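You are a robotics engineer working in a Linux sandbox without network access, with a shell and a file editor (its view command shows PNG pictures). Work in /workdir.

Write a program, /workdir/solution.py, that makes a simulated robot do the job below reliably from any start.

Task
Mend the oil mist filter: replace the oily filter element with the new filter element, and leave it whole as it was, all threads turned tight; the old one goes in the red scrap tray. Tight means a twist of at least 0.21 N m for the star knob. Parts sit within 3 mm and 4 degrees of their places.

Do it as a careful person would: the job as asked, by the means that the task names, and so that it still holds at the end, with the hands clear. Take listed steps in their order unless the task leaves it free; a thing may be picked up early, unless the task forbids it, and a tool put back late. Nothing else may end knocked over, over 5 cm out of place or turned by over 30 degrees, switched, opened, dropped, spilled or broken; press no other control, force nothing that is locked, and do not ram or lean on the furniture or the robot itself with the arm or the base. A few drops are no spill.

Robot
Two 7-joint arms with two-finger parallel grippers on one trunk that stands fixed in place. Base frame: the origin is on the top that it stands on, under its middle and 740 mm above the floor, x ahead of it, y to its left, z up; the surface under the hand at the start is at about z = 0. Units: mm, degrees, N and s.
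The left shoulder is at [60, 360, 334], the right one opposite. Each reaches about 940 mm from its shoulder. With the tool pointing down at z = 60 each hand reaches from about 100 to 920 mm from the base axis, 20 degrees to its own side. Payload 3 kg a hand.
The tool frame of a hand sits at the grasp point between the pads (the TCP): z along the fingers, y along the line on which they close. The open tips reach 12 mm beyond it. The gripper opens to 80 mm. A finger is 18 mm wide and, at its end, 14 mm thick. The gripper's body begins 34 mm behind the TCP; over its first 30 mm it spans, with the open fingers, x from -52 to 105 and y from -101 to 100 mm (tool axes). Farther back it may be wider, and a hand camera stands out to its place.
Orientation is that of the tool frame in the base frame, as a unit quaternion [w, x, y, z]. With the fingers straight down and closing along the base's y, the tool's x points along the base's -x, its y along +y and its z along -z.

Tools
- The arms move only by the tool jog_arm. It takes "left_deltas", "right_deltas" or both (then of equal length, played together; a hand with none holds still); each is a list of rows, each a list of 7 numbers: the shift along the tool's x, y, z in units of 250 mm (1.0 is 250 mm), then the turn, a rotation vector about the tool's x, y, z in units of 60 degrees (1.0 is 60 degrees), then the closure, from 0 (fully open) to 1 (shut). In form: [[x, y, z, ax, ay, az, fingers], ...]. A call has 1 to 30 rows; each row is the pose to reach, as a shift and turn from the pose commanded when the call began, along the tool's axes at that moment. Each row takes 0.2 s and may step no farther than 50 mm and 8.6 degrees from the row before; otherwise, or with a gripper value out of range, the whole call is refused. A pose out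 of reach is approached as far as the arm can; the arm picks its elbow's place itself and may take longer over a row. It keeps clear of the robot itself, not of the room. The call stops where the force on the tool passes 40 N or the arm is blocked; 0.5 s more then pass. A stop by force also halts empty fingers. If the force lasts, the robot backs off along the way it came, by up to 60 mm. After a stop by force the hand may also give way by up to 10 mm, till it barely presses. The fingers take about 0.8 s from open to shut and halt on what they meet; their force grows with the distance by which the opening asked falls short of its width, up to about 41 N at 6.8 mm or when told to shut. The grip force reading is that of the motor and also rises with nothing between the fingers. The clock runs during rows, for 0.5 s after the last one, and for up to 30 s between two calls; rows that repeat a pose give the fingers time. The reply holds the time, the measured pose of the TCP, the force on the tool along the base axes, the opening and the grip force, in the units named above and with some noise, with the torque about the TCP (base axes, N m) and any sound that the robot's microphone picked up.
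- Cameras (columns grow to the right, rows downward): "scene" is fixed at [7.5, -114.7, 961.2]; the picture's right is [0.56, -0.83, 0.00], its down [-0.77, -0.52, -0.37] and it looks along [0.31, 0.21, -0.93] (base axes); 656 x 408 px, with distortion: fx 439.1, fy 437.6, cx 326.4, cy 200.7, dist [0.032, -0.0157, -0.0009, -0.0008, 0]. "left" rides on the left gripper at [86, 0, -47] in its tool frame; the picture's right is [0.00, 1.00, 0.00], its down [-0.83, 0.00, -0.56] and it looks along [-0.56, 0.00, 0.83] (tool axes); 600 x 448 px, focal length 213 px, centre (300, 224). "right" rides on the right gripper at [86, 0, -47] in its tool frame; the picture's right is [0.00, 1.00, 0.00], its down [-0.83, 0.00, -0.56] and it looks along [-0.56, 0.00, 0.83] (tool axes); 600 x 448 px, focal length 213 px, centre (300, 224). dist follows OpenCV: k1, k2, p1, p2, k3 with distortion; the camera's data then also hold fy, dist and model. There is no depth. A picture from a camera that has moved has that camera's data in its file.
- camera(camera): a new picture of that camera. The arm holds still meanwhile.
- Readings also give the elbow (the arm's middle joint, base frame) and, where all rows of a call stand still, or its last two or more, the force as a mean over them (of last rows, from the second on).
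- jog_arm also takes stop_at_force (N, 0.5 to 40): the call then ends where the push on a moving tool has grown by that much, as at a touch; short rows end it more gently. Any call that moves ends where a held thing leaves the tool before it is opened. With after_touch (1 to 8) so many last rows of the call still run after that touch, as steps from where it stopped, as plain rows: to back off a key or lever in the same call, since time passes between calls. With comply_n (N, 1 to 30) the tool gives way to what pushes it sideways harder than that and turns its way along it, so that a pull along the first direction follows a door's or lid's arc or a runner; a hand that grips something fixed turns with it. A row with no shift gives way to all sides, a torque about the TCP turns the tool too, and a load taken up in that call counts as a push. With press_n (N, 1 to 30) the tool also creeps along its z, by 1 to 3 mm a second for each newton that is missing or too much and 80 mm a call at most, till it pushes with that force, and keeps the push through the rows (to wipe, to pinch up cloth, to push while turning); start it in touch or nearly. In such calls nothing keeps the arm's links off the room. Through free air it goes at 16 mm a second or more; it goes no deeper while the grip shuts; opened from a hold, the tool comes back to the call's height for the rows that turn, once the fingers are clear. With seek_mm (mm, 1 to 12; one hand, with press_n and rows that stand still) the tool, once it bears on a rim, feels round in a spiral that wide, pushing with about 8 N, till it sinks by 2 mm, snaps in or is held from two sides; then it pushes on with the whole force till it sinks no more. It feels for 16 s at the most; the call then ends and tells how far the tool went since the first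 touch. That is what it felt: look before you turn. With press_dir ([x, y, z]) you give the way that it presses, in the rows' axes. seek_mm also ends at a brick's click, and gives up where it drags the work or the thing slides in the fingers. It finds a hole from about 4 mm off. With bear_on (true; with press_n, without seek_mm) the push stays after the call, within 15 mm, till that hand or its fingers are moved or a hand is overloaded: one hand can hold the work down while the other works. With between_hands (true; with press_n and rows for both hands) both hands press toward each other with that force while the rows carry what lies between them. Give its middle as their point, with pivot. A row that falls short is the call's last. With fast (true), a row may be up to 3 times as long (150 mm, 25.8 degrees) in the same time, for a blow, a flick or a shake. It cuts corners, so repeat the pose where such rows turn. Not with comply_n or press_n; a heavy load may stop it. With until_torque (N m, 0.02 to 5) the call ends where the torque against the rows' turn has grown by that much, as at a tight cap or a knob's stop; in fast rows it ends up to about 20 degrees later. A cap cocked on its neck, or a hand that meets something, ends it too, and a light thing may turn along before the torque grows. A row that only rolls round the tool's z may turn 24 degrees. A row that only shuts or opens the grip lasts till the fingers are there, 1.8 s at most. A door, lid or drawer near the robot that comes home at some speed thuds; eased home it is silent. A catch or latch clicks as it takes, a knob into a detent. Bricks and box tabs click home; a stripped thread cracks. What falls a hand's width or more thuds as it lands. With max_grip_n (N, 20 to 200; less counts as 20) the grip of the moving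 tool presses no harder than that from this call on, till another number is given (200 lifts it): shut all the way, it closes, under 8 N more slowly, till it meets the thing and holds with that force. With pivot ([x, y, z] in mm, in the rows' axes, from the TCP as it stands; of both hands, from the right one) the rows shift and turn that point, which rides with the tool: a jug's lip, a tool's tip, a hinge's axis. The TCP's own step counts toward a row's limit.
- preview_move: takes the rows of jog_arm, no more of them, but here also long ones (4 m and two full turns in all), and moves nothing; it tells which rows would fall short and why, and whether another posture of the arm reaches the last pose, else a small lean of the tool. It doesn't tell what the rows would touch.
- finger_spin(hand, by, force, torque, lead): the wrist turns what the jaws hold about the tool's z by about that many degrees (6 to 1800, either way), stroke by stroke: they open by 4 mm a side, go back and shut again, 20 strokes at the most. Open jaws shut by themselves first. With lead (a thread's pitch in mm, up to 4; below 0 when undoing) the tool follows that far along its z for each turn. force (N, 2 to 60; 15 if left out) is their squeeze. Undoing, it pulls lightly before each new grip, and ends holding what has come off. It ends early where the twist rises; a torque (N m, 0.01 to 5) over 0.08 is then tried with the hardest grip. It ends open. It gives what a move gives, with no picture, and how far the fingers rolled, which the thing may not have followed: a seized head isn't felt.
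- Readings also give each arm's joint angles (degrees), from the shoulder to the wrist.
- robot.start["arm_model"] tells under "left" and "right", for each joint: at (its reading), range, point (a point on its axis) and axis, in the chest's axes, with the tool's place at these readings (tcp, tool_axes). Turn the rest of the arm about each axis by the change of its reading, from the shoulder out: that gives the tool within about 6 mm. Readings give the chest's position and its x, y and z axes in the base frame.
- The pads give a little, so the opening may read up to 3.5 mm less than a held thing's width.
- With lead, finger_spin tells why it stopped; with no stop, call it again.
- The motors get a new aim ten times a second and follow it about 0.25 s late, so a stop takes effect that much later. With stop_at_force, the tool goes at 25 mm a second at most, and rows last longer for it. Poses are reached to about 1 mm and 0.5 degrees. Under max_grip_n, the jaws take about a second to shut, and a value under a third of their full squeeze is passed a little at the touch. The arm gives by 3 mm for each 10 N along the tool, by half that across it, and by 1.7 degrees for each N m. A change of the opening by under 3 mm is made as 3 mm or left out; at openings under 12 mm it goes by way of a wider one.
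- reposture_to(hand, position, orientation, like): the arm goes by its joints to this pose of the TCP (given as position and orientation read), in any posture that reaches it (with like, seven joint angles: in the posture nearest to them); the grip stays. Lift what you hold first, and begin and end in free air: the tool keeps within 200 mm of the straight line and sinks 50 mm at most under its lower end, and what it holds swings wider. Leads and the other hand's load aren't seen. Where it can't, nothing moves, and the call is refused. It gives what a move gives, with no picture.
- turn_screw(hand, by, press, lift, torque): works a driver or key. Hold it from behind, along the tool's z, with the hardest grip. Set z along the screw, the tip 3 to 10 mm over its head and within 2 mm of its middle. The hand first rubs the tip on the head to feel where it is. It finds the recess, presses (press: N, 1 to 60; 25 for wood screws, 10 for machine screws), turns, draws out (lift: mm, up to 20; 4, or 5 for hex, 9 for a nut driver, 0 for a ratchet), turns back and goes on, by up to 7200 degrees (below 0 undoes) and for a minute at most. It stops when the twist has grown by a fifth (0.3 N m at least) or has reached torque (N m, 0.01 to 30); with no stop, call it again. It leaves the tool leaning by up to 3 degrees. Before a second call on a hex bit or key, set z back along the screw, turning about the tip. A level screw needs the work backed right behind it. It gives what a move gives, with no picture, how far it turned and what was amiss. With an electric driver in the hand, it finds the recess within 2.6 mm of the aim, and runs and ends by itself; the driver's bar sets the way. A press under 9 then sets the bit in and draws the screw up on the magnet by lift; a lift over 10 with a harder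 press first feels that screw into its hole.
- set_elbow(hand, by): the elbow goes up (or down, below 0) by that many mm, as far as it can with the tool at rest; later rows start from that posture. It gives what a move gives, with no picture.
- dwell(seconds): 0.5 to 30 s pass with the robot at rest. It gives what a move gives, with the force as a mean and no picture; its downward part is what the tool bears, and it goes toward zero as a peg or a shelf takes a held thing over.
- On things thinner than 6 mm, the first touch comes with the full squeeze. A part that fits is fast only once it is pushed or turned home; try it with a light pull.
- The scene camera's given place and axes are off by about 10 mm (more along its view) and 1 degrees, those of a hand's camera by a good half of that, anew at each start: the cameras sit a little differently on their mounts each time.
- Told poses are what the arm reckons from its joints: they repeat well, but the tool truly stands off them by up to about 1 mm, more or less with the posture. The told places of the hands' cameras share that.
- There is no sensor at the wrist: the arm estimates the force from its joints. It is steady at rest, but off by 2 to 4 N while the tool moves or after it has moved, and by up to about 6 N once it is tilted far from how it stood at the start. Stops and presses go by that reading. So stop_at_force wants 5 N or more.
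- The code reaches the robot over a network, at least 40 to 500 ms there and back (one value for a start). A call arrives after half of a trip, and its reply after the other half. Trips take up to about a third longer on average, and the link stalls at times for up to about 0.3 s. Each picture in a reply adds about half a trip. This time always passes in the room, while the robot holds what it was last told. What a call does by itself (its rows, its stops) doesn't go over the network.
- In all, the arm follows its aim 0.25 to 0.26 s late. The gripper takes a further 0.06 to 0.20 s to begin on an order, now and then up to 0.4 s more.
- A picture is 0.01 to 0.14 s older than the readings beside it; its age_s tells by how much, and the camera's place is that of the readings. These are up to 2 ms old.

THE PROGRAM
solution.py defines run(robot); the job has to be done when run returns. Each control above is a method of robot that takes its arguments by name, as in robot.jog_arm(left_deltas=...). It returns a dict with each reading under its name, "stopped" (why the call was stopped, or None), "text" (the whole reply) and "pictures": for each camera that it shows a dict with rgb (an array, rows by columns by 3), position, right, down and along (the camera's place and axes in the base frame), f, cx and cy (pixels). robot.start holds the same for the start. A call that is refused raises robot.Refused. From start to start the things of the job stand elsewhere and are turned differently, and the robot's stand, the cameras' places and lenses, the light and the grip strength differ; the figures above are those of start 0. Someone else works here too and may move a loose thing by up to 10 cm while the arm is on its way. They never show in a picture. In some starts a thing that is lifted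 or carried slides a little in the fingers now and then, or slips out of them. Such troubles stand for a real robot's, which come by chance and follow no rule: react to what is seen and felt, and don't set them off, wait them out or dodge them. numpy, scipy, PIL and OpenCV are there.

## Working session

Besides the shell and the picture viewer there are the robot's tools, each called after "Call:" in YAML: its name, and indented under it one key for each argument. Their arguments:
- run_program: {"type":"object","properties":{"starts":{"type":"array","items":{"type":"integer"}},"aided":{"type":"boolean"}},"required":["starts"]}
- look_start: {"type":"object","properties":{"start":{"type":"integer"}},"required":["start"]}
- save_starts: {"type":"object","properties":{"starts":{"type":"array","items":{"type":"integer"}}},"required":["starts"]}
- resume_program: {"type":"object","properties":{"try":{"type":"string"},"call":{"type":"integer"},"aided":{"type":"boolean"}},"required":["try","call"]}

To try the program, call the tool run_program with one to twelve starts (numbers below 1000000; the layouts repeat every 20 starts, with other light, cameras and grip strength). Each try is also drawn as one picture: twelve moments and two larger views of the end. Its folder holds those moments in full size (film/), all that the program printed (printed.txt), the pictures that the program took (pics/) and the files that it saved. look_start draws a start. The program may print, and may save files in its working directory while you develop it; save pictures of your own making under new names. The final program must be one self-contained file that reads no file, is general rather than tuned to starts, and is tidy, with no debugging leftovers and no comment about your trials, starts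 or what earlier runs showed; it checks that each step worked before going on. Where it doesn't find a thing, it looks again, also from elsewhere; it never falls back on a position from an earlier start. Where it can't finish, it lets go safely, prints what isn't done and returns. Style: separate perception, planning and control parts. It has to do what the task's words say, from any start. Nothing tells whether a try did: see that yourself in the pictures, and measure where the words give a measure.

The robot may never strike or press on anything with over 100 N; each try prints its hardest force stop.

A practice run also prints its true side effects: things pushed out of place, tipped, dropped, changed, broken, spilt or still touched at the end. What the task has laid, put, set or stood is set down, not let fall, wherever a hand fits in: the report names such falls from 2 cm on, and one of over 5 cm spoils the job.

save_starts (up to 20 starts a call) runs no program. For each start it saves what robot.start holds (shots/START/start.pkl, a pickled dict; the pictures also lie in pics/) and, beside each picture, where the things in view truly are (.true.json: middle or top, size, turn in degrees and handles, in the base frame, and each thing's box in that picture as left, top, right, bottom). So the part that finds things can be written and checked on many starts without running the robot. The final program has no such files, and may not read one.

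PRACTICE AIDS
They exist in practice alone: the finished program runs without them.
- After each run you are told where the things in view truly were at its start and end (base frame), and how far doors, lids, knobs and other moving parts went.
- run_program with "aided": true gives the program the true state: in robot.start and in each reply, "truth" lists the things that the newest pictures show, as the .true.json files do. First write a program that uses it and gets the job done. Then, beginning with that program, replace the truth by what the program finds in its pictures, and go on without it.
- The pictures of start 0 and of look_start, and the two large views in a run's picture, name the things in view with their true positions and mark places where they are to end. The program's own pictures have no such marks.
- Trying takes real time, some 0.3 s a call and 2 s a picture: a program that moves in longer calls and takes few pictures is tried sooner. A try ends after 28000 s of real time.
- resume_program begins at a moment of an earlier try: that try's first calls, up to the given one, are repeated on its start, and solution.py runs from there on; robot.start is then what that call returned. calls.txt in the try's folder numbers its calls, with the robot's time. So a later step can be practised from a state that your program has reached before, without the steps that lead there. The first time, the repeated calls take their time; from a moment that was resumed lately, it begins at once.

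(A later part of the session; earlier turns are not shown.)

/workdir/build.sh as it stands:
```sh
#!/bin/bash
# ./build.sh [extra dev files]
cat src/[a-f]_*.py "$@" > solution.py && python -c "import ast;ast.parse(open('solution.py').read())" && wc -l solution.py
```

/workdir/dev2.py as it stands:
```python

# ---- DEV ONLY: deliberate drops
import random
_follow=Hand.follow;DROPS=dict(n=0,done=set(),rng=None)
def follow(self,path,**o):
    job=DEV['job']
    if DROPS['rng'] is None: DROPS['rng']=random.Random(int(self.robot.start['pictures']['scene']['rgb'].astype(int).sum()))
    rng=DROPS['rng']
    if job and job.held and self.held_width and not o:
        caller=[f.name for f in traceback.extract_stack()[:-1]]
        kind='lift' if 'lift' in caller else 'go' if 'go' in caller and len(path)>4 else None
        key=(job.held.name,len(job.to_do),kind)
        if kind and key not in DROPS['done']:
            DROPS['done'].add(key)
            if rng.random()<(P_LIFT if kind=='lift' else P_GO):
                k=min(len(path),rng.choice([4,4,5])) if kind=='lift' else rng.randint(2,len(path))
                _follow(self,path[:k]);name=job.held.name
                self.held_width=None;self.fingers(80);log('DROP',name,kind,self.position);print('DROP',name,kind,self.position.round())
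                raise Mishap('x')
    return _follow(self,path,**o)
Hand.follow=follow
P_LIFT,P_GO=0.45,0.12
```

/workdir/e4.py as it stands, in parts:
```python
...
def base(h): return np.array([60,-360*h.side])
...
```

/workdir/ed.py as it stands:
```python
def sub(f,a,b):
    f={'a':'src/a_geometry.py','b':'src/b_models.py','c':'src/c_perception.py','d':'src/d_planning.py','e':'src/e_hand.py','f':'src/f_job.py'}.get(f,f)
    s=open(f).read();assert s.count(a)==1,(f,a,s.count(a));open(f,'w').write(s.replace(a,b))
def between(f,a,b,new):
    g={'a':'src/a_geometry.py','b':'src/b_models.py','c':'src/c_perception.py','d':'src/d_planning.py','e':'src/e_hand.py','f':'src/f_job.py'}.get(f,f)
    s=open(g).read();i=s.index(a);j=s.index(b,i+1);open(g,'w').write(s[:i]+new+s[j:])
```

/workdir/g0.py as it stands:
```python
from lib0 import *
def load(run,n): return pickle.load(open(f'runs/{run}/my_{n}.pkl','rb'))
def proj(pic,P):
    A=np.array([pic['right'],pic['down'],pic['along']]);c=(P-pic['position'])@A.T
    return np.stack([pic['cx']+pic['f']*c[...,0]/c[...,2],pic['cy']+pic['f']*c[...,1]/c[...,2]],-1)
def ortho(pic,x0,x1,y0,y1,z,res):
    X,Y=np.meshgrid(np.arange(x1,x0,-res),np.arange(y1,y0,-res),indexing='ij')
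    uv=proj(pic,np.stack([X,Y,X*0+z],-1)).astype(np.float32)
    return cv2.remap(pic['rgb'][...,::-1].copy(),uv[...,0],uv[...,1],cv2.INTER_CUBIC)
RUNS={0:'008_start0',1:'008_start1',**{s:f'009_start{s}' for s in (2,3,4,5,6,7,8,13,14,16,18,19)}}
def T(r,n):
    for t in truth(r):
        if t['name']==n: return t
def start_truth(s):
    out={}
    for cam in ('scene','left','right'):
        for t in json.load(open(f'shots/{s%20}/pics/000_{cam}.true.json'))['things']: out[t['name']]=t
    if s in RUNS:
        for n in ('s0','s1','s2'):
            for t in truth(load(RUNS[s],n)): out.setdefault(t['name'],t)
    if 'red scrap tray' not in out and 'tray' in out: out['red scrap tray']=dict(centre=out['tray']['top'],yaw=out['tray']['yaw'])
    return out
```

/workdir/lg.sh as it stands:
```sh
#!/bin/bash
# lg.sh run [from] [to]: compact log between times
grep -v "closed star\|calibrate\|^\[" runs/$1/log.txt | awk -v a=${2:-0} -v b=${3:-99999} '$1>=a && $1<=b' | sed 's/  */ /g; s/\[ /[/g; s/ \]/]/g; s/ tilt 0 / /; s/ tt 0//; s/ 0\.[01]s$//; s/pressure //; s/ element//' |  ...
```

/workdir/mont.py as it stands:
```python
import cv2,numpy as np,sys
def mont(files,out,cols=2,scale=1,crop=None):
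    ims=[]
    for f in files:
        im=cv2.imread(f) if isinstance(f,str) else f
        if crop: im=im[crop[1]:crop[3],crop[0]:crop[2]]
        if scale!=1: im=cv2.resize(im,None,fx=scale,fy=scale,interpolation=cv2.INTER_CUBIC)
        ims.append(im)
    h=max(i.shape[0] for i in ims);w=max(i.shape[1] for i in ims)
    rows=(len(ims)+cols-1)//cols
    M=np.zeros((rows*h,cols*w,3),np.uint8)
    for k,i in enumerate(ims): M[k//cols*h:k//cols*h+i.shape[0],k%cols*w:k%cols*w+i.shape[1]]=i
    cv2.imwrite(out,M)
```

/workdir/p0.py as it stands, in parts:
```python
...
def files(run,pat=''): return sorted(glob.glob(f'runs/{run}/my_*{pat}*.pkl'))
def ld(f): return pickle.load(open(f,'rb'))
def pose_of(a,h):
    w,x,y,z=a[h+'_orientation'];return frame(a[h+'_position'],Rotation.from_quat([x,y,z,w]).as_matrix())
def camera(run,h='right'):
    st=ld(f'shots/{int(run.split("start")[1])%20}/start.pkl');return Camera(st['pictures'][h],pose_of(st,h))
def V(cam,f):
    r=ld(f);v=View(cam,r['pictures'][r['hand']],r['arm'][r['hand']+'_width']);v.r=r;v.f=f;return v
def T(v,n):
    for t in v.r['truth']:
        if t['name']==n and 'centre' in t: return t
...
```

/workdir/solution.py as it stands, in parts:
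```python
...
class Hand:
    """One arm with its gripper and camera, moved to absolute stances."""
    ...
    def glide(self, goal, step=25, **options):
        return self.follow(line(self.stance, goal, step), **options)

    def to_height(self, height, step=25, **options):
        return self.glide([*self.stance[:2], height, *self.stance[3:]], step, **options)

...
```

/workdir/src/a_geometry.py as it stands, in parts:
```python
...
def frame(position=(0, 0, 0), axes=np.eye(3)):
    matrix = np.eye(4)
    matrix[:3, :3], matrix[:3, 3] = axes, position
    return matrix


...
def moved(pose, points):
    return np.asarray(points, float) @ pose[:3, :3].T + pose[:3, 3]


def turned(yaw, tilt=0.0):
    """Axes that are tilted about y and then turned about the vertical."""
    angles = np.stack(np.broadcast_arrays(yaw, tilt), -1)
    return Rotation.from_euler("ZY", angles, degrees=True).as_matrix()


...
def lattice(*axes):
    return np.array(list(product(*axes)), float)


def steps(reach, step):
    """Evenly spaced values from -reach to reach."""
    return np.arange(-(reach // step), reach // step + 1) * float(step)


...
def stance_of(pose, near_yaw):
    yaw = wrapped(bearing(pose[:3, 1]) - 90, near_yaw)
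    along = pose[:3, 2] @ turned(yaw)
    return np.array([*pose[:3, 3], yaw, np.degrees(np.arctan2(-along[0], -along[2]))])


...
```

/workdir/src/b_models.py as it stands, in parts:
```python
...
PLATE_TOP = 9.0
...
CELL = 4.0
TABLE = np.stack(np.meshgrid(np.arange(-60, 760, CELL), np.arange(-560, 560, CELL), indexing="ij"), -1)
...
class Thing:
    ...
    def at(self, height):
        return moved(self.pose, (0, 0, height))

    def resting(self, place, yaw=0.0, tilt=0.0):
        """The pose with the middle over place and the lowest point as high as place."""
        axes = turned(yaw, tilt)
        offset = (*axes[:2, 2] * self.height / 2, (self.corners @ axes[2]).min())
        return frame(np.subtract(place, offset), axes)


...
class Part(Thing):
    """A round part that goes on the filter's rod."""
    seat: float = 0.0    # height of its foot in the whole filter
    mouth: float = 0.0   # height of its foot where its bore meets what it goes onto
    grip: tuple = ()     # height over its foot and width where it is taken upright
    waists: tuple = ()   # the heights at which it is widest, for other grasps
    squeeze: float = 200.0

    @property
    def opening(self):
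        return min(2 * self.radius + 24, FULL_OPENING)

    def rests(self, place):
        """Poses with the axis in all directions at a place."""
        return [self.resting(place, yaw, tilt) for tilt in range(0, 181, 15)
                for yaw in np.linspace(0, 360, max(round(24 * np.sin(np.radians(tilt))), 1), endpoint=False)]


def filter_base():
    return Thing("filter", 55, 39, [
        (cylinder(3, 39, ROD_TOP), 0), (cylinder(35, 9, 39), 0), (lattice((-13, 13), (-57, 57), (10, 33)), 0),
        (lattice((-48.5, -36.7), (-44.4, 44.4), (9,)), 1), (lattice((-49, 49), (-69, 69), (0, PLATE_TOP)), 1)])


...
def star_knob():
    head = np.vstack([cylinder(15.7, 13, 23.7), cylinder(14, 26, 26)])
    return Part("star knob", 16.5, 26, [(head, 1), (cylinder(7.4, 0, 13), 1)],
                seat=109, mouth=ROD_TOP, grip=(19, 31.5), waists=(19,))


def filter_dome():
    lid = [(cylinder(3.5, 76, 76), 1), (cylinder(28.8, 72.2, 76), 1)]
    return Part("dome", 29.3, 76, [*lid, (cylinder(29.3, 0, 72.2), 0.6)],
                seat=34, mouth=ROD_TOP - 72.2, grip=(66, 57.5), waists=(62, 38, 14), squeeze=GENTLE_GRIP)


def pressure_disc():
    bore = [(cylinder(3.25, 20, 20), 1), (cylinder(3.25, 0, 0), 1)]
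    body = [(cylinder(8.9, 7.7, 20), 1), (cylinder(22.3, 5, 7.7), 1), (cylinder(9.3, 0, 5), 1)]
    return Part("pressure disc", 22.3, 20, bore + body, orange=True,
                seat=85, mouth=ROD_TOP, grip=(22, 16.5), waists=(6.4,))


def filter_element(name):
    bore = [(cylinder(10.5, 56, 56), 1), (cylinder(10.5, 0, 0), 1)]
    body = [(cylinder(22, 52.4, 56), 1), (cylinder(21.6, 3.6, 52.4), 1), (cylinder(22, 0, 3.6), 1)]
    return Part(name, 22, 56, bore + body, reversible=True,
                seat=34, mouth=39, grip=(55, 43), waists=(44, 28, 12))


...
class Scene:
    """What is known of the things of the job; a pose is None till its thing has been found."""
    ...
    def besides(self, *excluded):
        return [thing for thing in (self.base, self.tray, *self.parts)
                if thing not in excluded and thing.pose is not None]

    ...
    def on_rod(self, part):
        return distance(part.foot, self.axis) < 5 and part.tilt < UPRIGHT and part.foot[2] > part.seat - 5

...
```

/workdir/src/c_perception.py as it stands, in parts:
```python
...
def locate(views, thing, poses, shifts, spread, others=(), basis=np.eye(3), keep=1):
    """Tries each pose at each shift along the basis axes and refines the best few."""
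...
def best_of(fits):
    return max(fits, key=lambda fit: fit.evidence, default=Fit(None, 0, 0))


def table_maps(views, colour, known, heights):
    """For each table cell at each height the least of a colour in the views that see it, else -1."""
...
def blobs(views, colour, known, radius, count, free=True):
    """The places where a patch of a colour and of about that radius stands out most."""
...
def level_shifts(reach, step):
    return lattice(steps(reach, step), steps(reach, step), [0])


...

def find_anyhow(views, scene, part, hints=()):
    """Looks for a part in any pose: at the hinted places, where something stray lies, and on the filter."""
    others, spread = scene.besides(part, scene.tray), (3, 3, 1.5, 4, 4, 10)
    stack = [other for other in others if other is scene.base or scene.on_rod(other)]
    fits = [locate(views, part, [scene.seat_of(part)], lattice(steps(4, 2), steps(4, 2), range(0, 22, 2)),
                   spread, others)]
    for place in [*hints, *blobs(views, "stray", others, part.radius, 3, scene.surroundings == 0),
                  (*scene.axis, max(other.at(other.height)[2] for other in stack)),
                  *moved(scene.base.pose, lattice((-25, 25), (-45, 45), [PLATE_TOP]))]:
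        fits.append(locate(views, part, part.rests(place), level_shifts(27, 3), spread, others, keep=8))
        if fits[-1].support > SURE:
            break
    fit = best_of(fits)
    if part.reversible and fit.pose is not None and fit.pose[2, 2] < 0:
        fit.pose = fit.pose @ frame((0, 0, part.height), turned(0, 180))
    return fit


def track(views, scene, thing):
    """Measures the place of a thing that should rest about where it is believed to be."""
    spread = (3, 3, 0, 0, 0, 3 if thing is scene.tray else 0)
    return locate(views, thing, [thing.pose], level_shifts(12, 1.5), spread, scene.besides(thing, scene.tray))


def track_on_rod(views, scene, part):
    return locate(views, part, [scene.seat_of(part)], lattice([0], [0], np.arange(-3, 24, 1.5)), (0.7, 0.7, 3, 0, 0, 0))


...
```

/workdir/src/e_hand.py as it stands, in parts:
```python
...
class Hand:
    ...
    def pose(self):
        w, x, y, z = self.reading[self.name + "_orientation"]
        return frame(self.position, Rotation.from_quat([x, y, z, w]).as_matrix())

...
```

```bash
cd /workdir && echo == 3; ./lg.sh 026_start3 620 800 | sed 's/chest axes.*//' | cut -c1-150 | head -24; echo == 5; ./lg.sh 026_start5 290 480 | grep -v cannot | sed 's/chest axes.*//' | cut -c1-150| head -16
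```

```text
== 3
625 #49 find_anyhow new sup 0.80 ev 166 [316.8 255.5 27.8] tilt 1 err [-0.2 -0.5 -0.2] 2.8s
656 stop right None [284.1 108.1 199.9] goal [316.8 255.5 200. 222.4 0.] [0.01, 0.18, -0.12] 
680 #54 find_anyhow new sup 0.83 ev 194 [317.1 255.8 27.4] tilt 1 err [0.1 -0.2 -0.6] 2.9s
702 stop right None [284.1 108.2 200.7] goal [317.1 255.8 200. 112.3 0.] [0.18, 0.16, 0.08] 
722 #58 find_anyhow new sup 0.82 ev 194 [316.9 255.8 27.4] tilt 1 err [-0.1 -0.2 -0.6] 2.8s
744 stop right None [284.7 108.1 200.5] goal [316.9 255.8 200. 112.4 0.] [0.2, 0.08, -0.01] 
764 #62 find_anyhow new sup 0.83 ev 197 [317. 255.6 27.5] tilt 1 err [0. -0.4 -0.5] 2.3s
786 stop right None [284.8 108.3 199.4] goal [317. 255.6 200. 112.3 0.] [0.1, 0.06, 0.0] 
== 5
298 feel 7.0 True [310. 40.8 18.6] [1.6, -0.4, 2.4]
303 #20 track star knob sup 0.53 ev 15 [310.1 40.7 13.] err [0.1 0.7 0.]
308 #21 track_on_rod dome sup 0.75 ev 76 [310.1 -99.6 71.7] err [0.1 0.4 -0.3]
315 feel 100.0 False [310. -99.7 100.3] [0.9, 0.5, -2.1]
317 closed dome 57.8 [309.9 -99.7 100.3] 18.6
320 DROP dome lift [309.5 -100. 139.1]
338 #24 find_anyhow dome sup 0.39 ev 52 [330.1 -106.3 152.] tilt 158 err [17.1 -6.3 67.] tt 11 15.4s
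373 #27 find_anyhow dome sup 0.53 ev 88 [325. -102.6 154.] tilt 170 err [12. -2.6 69.] tt 11 11.4s
373 #28 find_anyhow dome sup 0.51 ev 32 [335.6 -98. 153.1] tilt 155 err [22.6 2. 68.1] tt 11 2.7s
373 choose right [190.2 51.3 32.3 144.5 65.] 52
373 choose right [345.8 -97.3 174.8 -11. -20.] -67 66.21268177814356 False
398 #29 track dome sup 0.21 ev -15 [329.1 -98.2 153.1] tilt 155 err [16.1 1.8 68.1] tt 11
415 #32 find_anyhow dome sup 0.69 ev 117 [315. -99.5 84.9] tilt 4 err [2. 0.5 -0.1] tt 11 11.7s
433 #33 track_on_rod dome sup 0.18 ev -16 [310.3 -99.5 70.6] err [-2.7 0.5 -14.4] tt 11
450 #36 find_anyhow dome sup 0.42 ev 69 [327.2 -97. 152.9] tilt 165 err [14.2 3. 67.9] tt 11 16.3s
```

```bash
cd /workdir && awk '$2>620 && $2<660 {printf "%s:%s:%s ",$1,$2,$4}' runs/026_start3/calls.txt; echo; awk '$2>643 && $2<655 {printf "%s:%s:%s ",$1,$2,$4}' runs/026_start13/calls.txt; echo; grep -c . runs/026_start3/log.txt; python - <<'E'
from p0 import *
for run,ns in (('026_start3',(48,49,50,51,52)),('026_start13',(41,42,43))):
  for n in ns:
    r=ld(files(run,f'{n:03d}')[0]);a=r['arm'];print(n,a['time_s'],a['right_position'],stance_of(pose_of(a,'right'),100)[3:],a['right_joint angles'],a['right_elbow'])
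print([ (j['range']) if isinstance(j,dict) else j for j in ld('shots/0/start.pkl')['arm_model']['right']['range']])
print(ld(files('026_start13','043')[0])['arm']['text'][:600])
E
```

```text
337:624.3:jog_arm 338:625.3:jog_arm 339:625.3:camera 340:628.2:preview_move 341:634.8:jog_arm 342:639.6:jog_arm 343:639.7:camera 344:639.8:preview_move 345:646.4:jog_arm 346:648.6:jog_arm 347:648.7:camera 348:648.8:preview_move 349:655.5:jog_arm 350:656.4:jog_arm 351:657.3:jog_arm 352:658.3:jog_arm 353:658.4:preview_move 
302:645.2:jog_arm 303:646.8:jog_arm 304:648.7:jog_arm 305:650.8:jog_arm 306:652.5:jog_arm 307:653.7:jog_arm 308:654.1:preview_move 309:654.5:preview_move 310:654.8:preview_move 
82
48 617.5 [306.4, 194.7, 209.6] [111.  -0.] [97.4, 21.4, -33.4, 112.9, 15.3, 50.0, -55.2] [82.1, -175.9, 603.1]
49 625.3 [306.7, 194.5, 209.9] [220.7  -0.1] [114.8, 28.6, -53.1, 112.1, 28.4, 53.5, -173.3] [38.2, -155.9, 588.1]
50 639.6 [317.1, 255.4, 199.6] [2.5 0.1] [85.3, 30.2, -20.8, 98.3, 12.8, 54.0, 57.0] [108.0, -138.0, 568.0]
51 648.6 [317.0, 255.4, 199.3] [112.3   0. ] [97.8, 33.7, -35.6, 98.1, 22.9, 55.6, -58.7] [76.0, -124.9, 559.9]
52 668.0 [284.6, 108.5, 210.2] [-0.8 -0. ] [123.3, 9.7, -59.1, 131.8, 12.0, 43.9, 56.6] [67.0, -241.9, 638.1]
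41 615.7 [406.6, 253.9, 164.7] [170.2  44.9] [60.6, 37.9, 10.2, 94.1, -63.7, 58.6, -61.4] [173.9, -128.1, 534.1]
42 621.7 [406.3, 252.7, 68.5] [170.2  45. ] [62.0, 48.1, 7.8, 90.9, -68.5, 54.5, -54.0] [186.0, -98.9, 484.1]
43 653.7 [403.9, 237.5, 195.9] [150.6  59. ] [69.6, 43.6, 5.7, 82.4, -60.8, 83.8, -51.8] [148.9, -97.0, 506.0]
[[-164.0, 164.0], [-99.0, 99.0], [-164.0, 164.0], [6.0, 174.0], [-164.0, 164.0], [-33.0, 179.0], [-209.0, 119.0]]
time_s: 653.7
left_position: [344.7, 524.9, 419.7]
left_orientation: [0.002, -0.002, 1.0, -0.001]
left_ft_force: [-0.8, 0.7, 1.7]
left_mean force: [-0.77, 0.63, 1.69]
left_moment: [-0.16, -0.2, -0.12]
left_width: 79.9
left_finger_force: 0.1
left_joint angles: [-34.4, -42.5, 3.3, 144.0, 2.4, 78.4, -32.3]
left_elbow: [-63.0, 270.3, 622.8]
right_position: [403.9, 237.5, 195.9]
right_orientation: [0.125, 0.842, -0.221, 0.476]
right_ft_force: [0.1, 1.6, -1.6]
right_mean force: [0.22, 1.58, -1.71]
right_moment: [-0.51, -0.24, -0.03]
right_width: 79.9
right_finger_force: 0.1
right_joint angles: [69.6
```

```bash
cd /workdir && cat > x1.py <<'E'

def run(robot):
    np.set_printoptions(precision=1, suppress=True)
    h=Hand.__new__(Hand);h.robot=robot;h.name='right';h.reading=robot.start;h.held_width=None;h.closure=0
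    h.stance=stance_of(h.pose,150);h.aim=h.pose
    def st(t): print(t,stance_of(h.pose,150),h.reading['right_joint angles'],h.reading['right_elbow'],h.reading['time_s'],[l for l in h.reading['text'].split('\n') if not l.startswith(('left_','right_','chest','time'))])
    st('start')
    h.to_height(280);st('up')
    h.reading=robot.set_elbow(hand='right',by=200);st('elbow')
    h.to_height(280);st('up')
    h.glide([300,110,280,150,0]);st('hub')
    for k in range(2):
        h.glide([300,110,280,225,0]);h.glide([317,255,280,225,0]);h.glide([300,110,280,225,0]);h.glide([300,110,280,0,0]);st('turn')
    h.reading=robot.set_elbow(hand='right',by=200);st('elbow')
    h.reading=robot.set_elbow(hand='right',by=200);st('elbow')
    h.glide([300,110,280,100,0]);st('hub')
E
cat src/[a-e]_*.py x1.py > solution.py
```

```text
(no output)
```

Call:
resume_program:
  try: "026_start13"
  call: 304

```text
start 13: the program ran to its end; ended at 699 s after 18 calls; force stops 0; side effects: none; picture: runs/027_start13/film.png
truly, at the start (base frame, mm): new filter element middle [152.0, 116.0, 28.0], turned 7.0 degrees; filter dome middle [260.0, 100.0, 72.0], turned -90.0 degrees; star knob middle [260.0, 100.0, 122.0], turned -90.0 degrees; oily filter element middle [260.0, 100.0, 62.0], turned -90.0 degrees; tray top [272.0, -139.0, 4.0], turned -85.0 degrees; filter leaflet middle [483.0, -38.0, 133.0], turned -93.0 degrees
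truly, at the end (base frame, mm): new filter element middle [152.0, 116.0, 28.0], turned 7.0 degrees; filter dome middle [260.0, 100.0, 72.0], turned -90.0 degrees; star knob middle [404.0, 238.0, 16.0], turned -120.0 degrees; oily filter element middle [260.0, 100.0, 62.0], turned -90.0 degrees; tray top [272.0, -139.0, 4.0], turned -85.0 degrees; filter leaflet middle [483.0, -38.0, 133.0], turned -93.0 degrees; red scrap tray middle [272.0, -139.0, 14.0], turned -85.0 degrees
start [404.1 237.5  64.5 150.5  58.9] [70.0, 57.6, 4.6, 76.9, -62.7, 78.8, -44.7] [160.0, -65.8, 433.9] 648.7 ["right joints allow a turn about the tool's z of: [170.0, -160.0]"]
up [404.4 237.4 196.3 150.5  58.9] [69.5, 43.5, 5.7, 82.4, -60.8, 83.7, -51.8] [149.0, -97.9, 506.9] 650.8 ['right hand out of reach, approached as far as the arm can: row 6 (row 6: the arm would meet the other arm; short by 12.0 mm and 0.0 degrees)', "right joints allow a turn about the tool's z of: [60.0, -160.0]"]
elbow [404.2 237.5 195.9 150.6  59. ] [69.5, 43.6, 5.7, 82.4, -60.9, 83.7, -51.8] [149.0, -97.0, 506.0] 652.0 ['right hand out of reach, approached as far as the arm can: row 1']
up [404.2 237.5 196.  150.6  59. ] [69.5, 43.6, 5.7, 82.4, -60.9, 83.7, -51.8] [149.0, -97.0, 506.0] 653.0 ['right hand out of reach, approached as far as the arm can: row 1 (row 1: the arm would meet the other arm; short by 21.0 mm and 0.0 degrees)', "right joints allow a turn about the tool's z of: [60.0, -160.0]"]
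hub [299.5 110.8 280.3 149.7   0.1] [-24.2, 24.4, 92.0, 125.3, -29.0, 58.8, -65.7] [210.0, -337.0, 623.1] 656.6 ["right joints allow a turn about the tool's z of: [240.0, -160.0]"]
turn [299.4 111.  280.   -0.5   0.2] [-25.6, 7.3, 89.9, 126.4, -8.8, 53.9, 69.9] [132.0, -303.0, 646.9] 672.3 ["right joints allow a turn about the tool's z of: [90.0, -320.0]"]
turn [299.7 111.  279.9  -0.1  -0. ] [-24.5, 6.8, 88.7, 126.3, -8.4, 54.1, 69.3] [129.9, -301.2, 647.9] 692.7 ["right joints allow a turn about the tool's z of: [90.0, -320.0]"]
elbow [299.7 111.  279.9   0.   -0. ] [-24.5, 6.8, 88.7, 126.2, -8.5, 54.1, 69.3] [129.9, -301.2, 647.9] 693.9 ['right hand out of reach, approached as far as the arm can: row 1']
elbow [299.7 111.  279.9   0.   -0. ] [-24.5, 6.8, 88.7, 126.2, -8.5, 54.1, 69.3] [129.9, -301.2, 647.9] 695.0 ['right hand out of reach, approached as far as the arm can: row 1']
hub [299.1 110.8 280.2  99.8  -0.1] [-23.0, 32.6, 93.1, 124.6, -37.4, 62.9, -10.1] [245.0, -349.0, 603.1] 699.0 ["right joints allow a turn about the tool's z of: [190.0, -220.0]"]
```

```bash
cd /workdir
python - <<'E'
from ed import *
between('b','    def rests(','def filter_base','''    def rests(self, place, tilts):
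        """Poses at a place, with the axis at each of the tilts in all directions."""
        return [self.resting(place, yaw, tilt) for tilt in tilts
                for yaw in np.linspace(0, 360, max(round(24 * np.sin(np.radians(tilt))), 1), endpoint=False)]


''')
sub('b',"    squeeze: float = 200.0","    tilts: tuple = ()    # the tilts at which it comes to rest on a level top\n    squeeze: float = 200.0")
sub('b',"waists=(19,))","waists=(19,), tilts=(0, 57, 90, 180))")
sub('b',"waists=(62, 38, 14), squeeze","waists=(62, 38, 14), tilts=(0, 90, 180),\n                squeeze")
sub('b',"waists=(6.4,))","waists=(6.4,), tilts=(0, 137, 180))")
sub('b',"waists=(44, 28, 12))","waists=(44, 28, 12), tilts=(0, 90))")
between('c','def find_anyhow(','def track(','''def find_anyhow(views, scene, part, hints=()):
    """Looks for a part at the hinted places, where something stray lies, and on the filter.

    Only where it is not seen at rest on a level top is it taken to lean on something.
    """
    others = scene.besides(part, scene.tray)
    stack = [other for other in others if other is scene.base or scene.on_rod(other)]
    places = [*hints, *blobs(views, "stray", others, part.radius, 3, scene.surroundings == 0),
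              (*scene.axis, max(other.at(other.height)[2] for other in stack)),
              *moved(scene.base.pose, lattice((-25, 25), (-45, 45), [PLATE_TOP]))]

    def search(tilts, spread):
        return [locate(views, part, part.rests(place, tilts), level_shifts(27, 3), spread, others, keep=6)
                for place in places]

    fit = best_of([track_on_rod(views, scene, part), *search(part.tilts, (3, 3, 0, 0, 0, 10))])
    if fit.support < part.clear_support:
        spread = (3, 3, 1.5, 4, 4, 10)
        cocked = locate(views, part, part.rests((*scene.axis, part.seat), (0, 12)),
                        lattice(steps(9, 3), steps(9, 3), range(0, 22, 3)), spread, keep=3)
        fit = best_of([fit, cocked, *search(range(0, 181, 15), spread)])
    if part.reversible and fit.pose is not None and fit.pose[2, 2] < 0:
        fit.pose = fit.pose @ frame((0, 0, part.height), turned(0, 180))
    return fit


''')
E
cat > p5.py <<'E'
from p0 import *
from multiprocessing import Pool
NM={'star knob':'star knob','dome':'filter dome','pressure disc':'pressure disc','oily element':'oily filter element','new element':'new filter element'}
def groups(pat):
    out=[]
    for d in sorted(glob.glob('runs/'+pat)):
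        run=os.path.basename(d);fs=files(run);g=[]
        for f in fs+['x']:
            if 'look_around' in f and len(g)<3: g.append(f)
            else:
                if len(g)==3: out.append((run,g))
                g=[f] if 'look_around' in f else []
    return out
def setup(run,g):
    r=ld(g[0]);cam=camera(run,r['hand']);cam.mount=r['mount'];cam.told=r['told'];vs=[V(cam,f) for f in g]
    sc=Scene();sc.surroundings=np.load(f'runs/{run}/surr.npy')
    for t in [sc.base,sc.tray]+sc.parts: t.pose=r['poses'].get(t.name)
    miss=[p for p in sc.parts if p.pose is None]
    return vs,sc,(miss[0] if len(miss)==1 else None)
def one(a):
    run,g=a;vs,sc,part=setup(run,g)
    if part is None: return
    t=next(filter(None,(T(v,NM[part.name]) for v in vs[::-1])),None)
    out=[]
    for thr in THR:
        part.clear_support=thr;t0=time.time();fit=find_anyhow(vs,sc,part);part.pose=fit.pose
        out.append(f"s{fit.support:.2f} e{fit.evidence:.0f} tilt {part.tilt:.0f} err {np.linalg.norm(part.middle-t['centre']) if t else -1:.1f} {time.time()-t0:.0f}s");part.pose=None
    return f"{run[2:]} {g[0].split('my_')[1][:3]} {part.name[-7:]} tt {t and t['tilt']} z {t and t['centre'][2]} | "+' | '.join(out)
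THR=(0,)
if __name__=='__main__':
    with Pool(2) as p:
        for s in p.imap(one,groups('02[456]_*')):
            if s: print(s,flush=True)
E
OMP_NUM_THREADS=1 timeout 550 python p5.py
```

```text
4_start14 032 element tt 0 z 28.0 | s0.81 e174 tilt 0 err 1.0 4s
4_start18 039 re disc tt 0 z 10.0 | s0.84 e140 tilt 0 err 0.9 4s
4_start18 051 dome tt 0 z 38.0 | s0.87 e195 tilt 0 err 1.2 4s
5_start11 013 element tt 0 z 28.0 | s0.80 e151 tilt 0 err 2.1 4s
5_start11 025 dome tt 0 z 72.0 | s0.78 e192 tilt 0 err 0.6 4s
5_start11 038 element tt 90 z 22.0 | s0.82 e197 tilt 90 err 0.9 4s
5_start11 046 element tt 180 z 28.0 | s0.81 e169 tilt 0 err 1.0 4s
5_start11 055 re disc tt 0 z 10.0 | s0.83 e136 tilt 0 err 1.5 4s
5_start11 067 dome tt 0 z 38.0 | s0.83 e185 tilt 0 err 0.2 3s
5_start13 025 element tt 0 z 62.0 | s0.63 e32 tilt 0 err 2.1 6s
5_start13 028 element tt 0 z 62.0 | s0.66 e35 tilt 0 err 2.0 5s
5_start13 042 re disc tt 0 z 10.0 | s0.79 e118 tilt 0 err 0.4 4s
5_start14 013 element tt 0 z 28.0 | s0.79 e143 tilt 0 err 3.2 4s
5_start14 038 re disc tt 0 z 10.0 | s0.81 e117 tilt 0 err 0.9 3s
5_start4 035 re disc tt 0 z 10.0 | s0.84 e133 tilt 0 err 1.5 3s
6_start1 020 ar knob tt 0 z 128.0 | s0.58 e54 tilt 0 err 0.3 4s
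6_start1 028 re disc tt 0 z 95.0 | s0.72 e133 tilt 0 err 0.9 4s
6_start1 034 element tt 0 z 62.0 | s0.73 e166 tilt 0 err 1.0 4s
6_start1 043 element tt 0 z 28.0 | s0.81 e163 tilt 0 err 1.1 4s
6_start1 052 re disc tt 0 z 10.0 | s0.81 e128 tilt 0 err 0.8 3s
6_start1 064 dome tt 0 z 38.0 | s0.38 e19 tilt 180 err 187.5 4s
6_start1 073 ar knob tt 0 z 129.0 | s0.59 e54 tilt 0 err 1.1 3s
6_start1 078 ar knob tt 0 z 13.0 | s0.72 e52 tilt 0 err 0.8 3s
6_start1 083 ar knob tt 0 z 13.0 | s0.68 e48 tilt 0 err 0.5 3s
6_start1 088 ar knob tt 90 z 16.0 | s0.64 e51 tilt 90 err 0.5 3s
6_start1 093 ar knob tt 0 z 13.0 | s0.70 e49 tilt 0 err 0.2 3s
6_start1 098 ar knob tt 90 z 16.0 | s0.65 e51 tilt 90 err 0.3 3s
6_start1 103 ar knob tt 0 z 13.0 | s0.69 e48 tilt 0 err 0.1 3s
6_start1 108 ar knob tt 90 z 16.0 | s0.64 e51 tilt 90 err 0.6 3s
6_start1 113 ar knob tt 0 z 13.0 | s0.67 e46 tilt 0 err 0.4 3s
6_start13 013 element tt 0 z 28.0 | s0.79 e129 tilt 0 err 1.2 3s
6_start13 023 ar knob tt 0 z 128.0 | s0.55 e48 tilt 0 err 0.6 4s
6_start13 028 ar knob tt 0 z 13.0 | s0.68 e48 tilt 0 err 1.0 3s
6_start13 033 ar knob tt 90 z 16.0 | s0.46 e24 tilt 90 err 213.1 4s
6_start13 038 ar knob tt 90 z 16.0 | s0.62 e48 tilt 90 err 0.5 4s
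6_start13 043 ar knob tt 90 z 16.0 | s0.54 e34 tilt 90 err 0.8 3s
6_start13 049 ar knob tt 56 z 14.0 | s0.57 e35 tilt 57 err 1.1 3s
6_start13 055 ar knob tt 180 z 13.0 | s0.64 e60 tilt 180 err 1.0 4s
6_start13 060 ar knob tt 56 z 14.0 | s0.75 e59 tilt 57 err 0.8 4s
6_start3 022 dome tt 0 z 72.0 | s0.79 e191 tilt 0 err 0.6 4s
6_start3 026 dome tt 0 z 38.0 | s0.41 e26 tilt 90 err 131.5 4s
6_start3 032 element tt 1 z 71.0 | s0.64 e113 tilt 0 err 4.3 4s
6_start3 042 element tt 0 z 28.0 | s0.80 e163 tilt 0 err 0.7 4s
6_start3 047 element tt 0 z 28.0 | s0.79 e162 tilt 0 err 0.2 5s
6_start3 053 element tt 0 z 28.0 | s0.81 e180 tilt 0 err 0.3 4s
6_start3 056 element tt 0 z 28.0 | s0.82 e192 tilt 0 err 0.2 5s
6_start3 062 element tt 0 z 28.0 | s0.81 e197 tilt 0 err 0.3 4s
6_start3 065 element tt 0 z 28.0 | s0.81 e179 tilt 0 err 0.3 5s
6_start3 068 element tt 0 z 28.0 | s0.82 e187 tilt 0 err 0.2 4s
6_start3 074 element tt 0 z 28.0 | s0.80 e190 tilt 0 err 0.3 4s
6_start3 077 element tt 0 z 28.0 | s0.78 e167 tilt 0 err 0.5 4s
6_start5 022 dome tt 11 z 85.0 | s0.56 e42 tilt 180 err 481.9 4s
6_start5 025 dome tt 11 z 85.0 | s0.48 e33 tilt 180 err 480.2 3s
6_start5 030 dome tt 11 z 85.0 | s0.60 e47 tilt 180 err 481.2 4s
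6_start5 034 dome tt 11 z 85.0 | s0.56 e42 tilt 180 err 481.7 4s
6_start5 037 dome tt 11 z 85.0 | s0.48 e33 tilt 180 err 480.0 3s
6_start5 042 dome tt 11 z 85.0 | s0.56 e41 tilt 180 err 481.1 4s
6_start5 046 dome tt 11 z 85.0 | s0.57 e43 tilt 180 err 481.5 4s
6_start5 049 dome tt 11 z 85.0 | s0.49 e35 tilt 180 err 479.9 3s
6_start5 054 dome tt 11 z 85.0 | s0.55 e41 tilt 180 err 481.0 3s
6_start5 058 dome tt 11 z 85.0 | s0.55 e40 tilt 180 err 481.4 4s
6_start5 061 dome tt 11 z 85.0 | s0.49 e36 tilt 180 err 480.3 3s
6_start5 066 dome tt 11 z 85.0 | s0.60 e48 tilt 180 err 480.7 3s
6_start5 070 dome tt 11 z 85.0 | s0.57 e44 tilt 180 err 481.5 3s
6_start5 073 dome tt 11 z 85.0 | s0.48 e34 tilt 180 err 480.3 3s
6_start6 031 element tt 0 z 28.0 | s0.77 e157 tilt 0 err 0.8 4s
6_start6 040 re disc tt 0 z 10.0 | s0.82 e127 tilt 0 err 1.0 3s
6_start7 013 element tt 0 z 28.0 | s0.77 e132 tilt 0 err 2.1 3s
6_start7 029 element tt 90 z 22.0 | s0.80 e131 tilt 90 err 0.7 4s
6_start7 039 element tt 90 z 26.0 | s0.70 e140 tilt 90 err 4.2 4s
6_start7 044 element tt 0 z 28.0 | s0.80 e162 tilt 0 err 0.6 4s
6_start7 053 re disc tt 0 z 10.0 | s0.83 e127 tilt 0 err 0.2 3s
6_start7 062 dome tt 0 z 38.0 | s0.46 e26 tilt 180 err 209.3 4s
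```

```bash
cd /workdir && cat > q4.py <<'E'
from p5 import *
ims=[]
for run,n in (('026_start1',64),('026_start3',26),('026_start7',62),('026_start13',33)):
    g=[files(run,f'{n+k:03d}')[0] for k in range(3)];vs,sc,part=setup(run,g)
    t=next(filter(None,(T(v,NM[part.name]) for v in vs[::-1])),None)['centre']
    others=sc.besides(part,sc.tray)
    c=np.rint((np.array(t[:2])-TABLE[0,0])/CELL).astype(int)
    for m in table_maps(vs,'stray',others,[12,30,50,part.height-2]):
        im=np.uint8((m+1)*127);im=cv2.cvtColor(im,cv2.COLOR_GRAY2BGR);im[sc.surroundings>0,0]=0;cv2.circle(im,(int(c[1]),int(c[0])),12,(0,0,255));ims.append(im[::-1,::-1].copy())
    print(blobs(vs,'stray',others,part.radius,6,sc.surroundings==0)[:,:2].tolist(),t)
mont(ims,'v/a.png',4,1.1)
E
python q4.py
```

```text
[[280.0, -560.0], [528.0, 280.0], [68.0, 476.0], [0.0, -508.0], [680.0, -560.0], [656.0, -36.0]] [140.0, 20.0, 38.0]
[[600.0, -200.0], [664.0, 332.0], [-60.0, -132.0], [32.0, 8.0], [164.0, 88.0], [280.0, -448.0]] [175.0, 91.0, 38.0]
[[308.0, -496.0], [424.0, -452.0], [28.0, 24.0], [-60.0, -72.0], [64.0, -260.0], [360.0, 232.0]] [371.0, 231.0, 38.0]
[[276.0, -452.0], [304.0, -352.0], [48.0, -260.0], [364.0, 268.0], [84.0, 276.0], [680.0, 192.0]] [366.0, 269.0, 16.0]
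```

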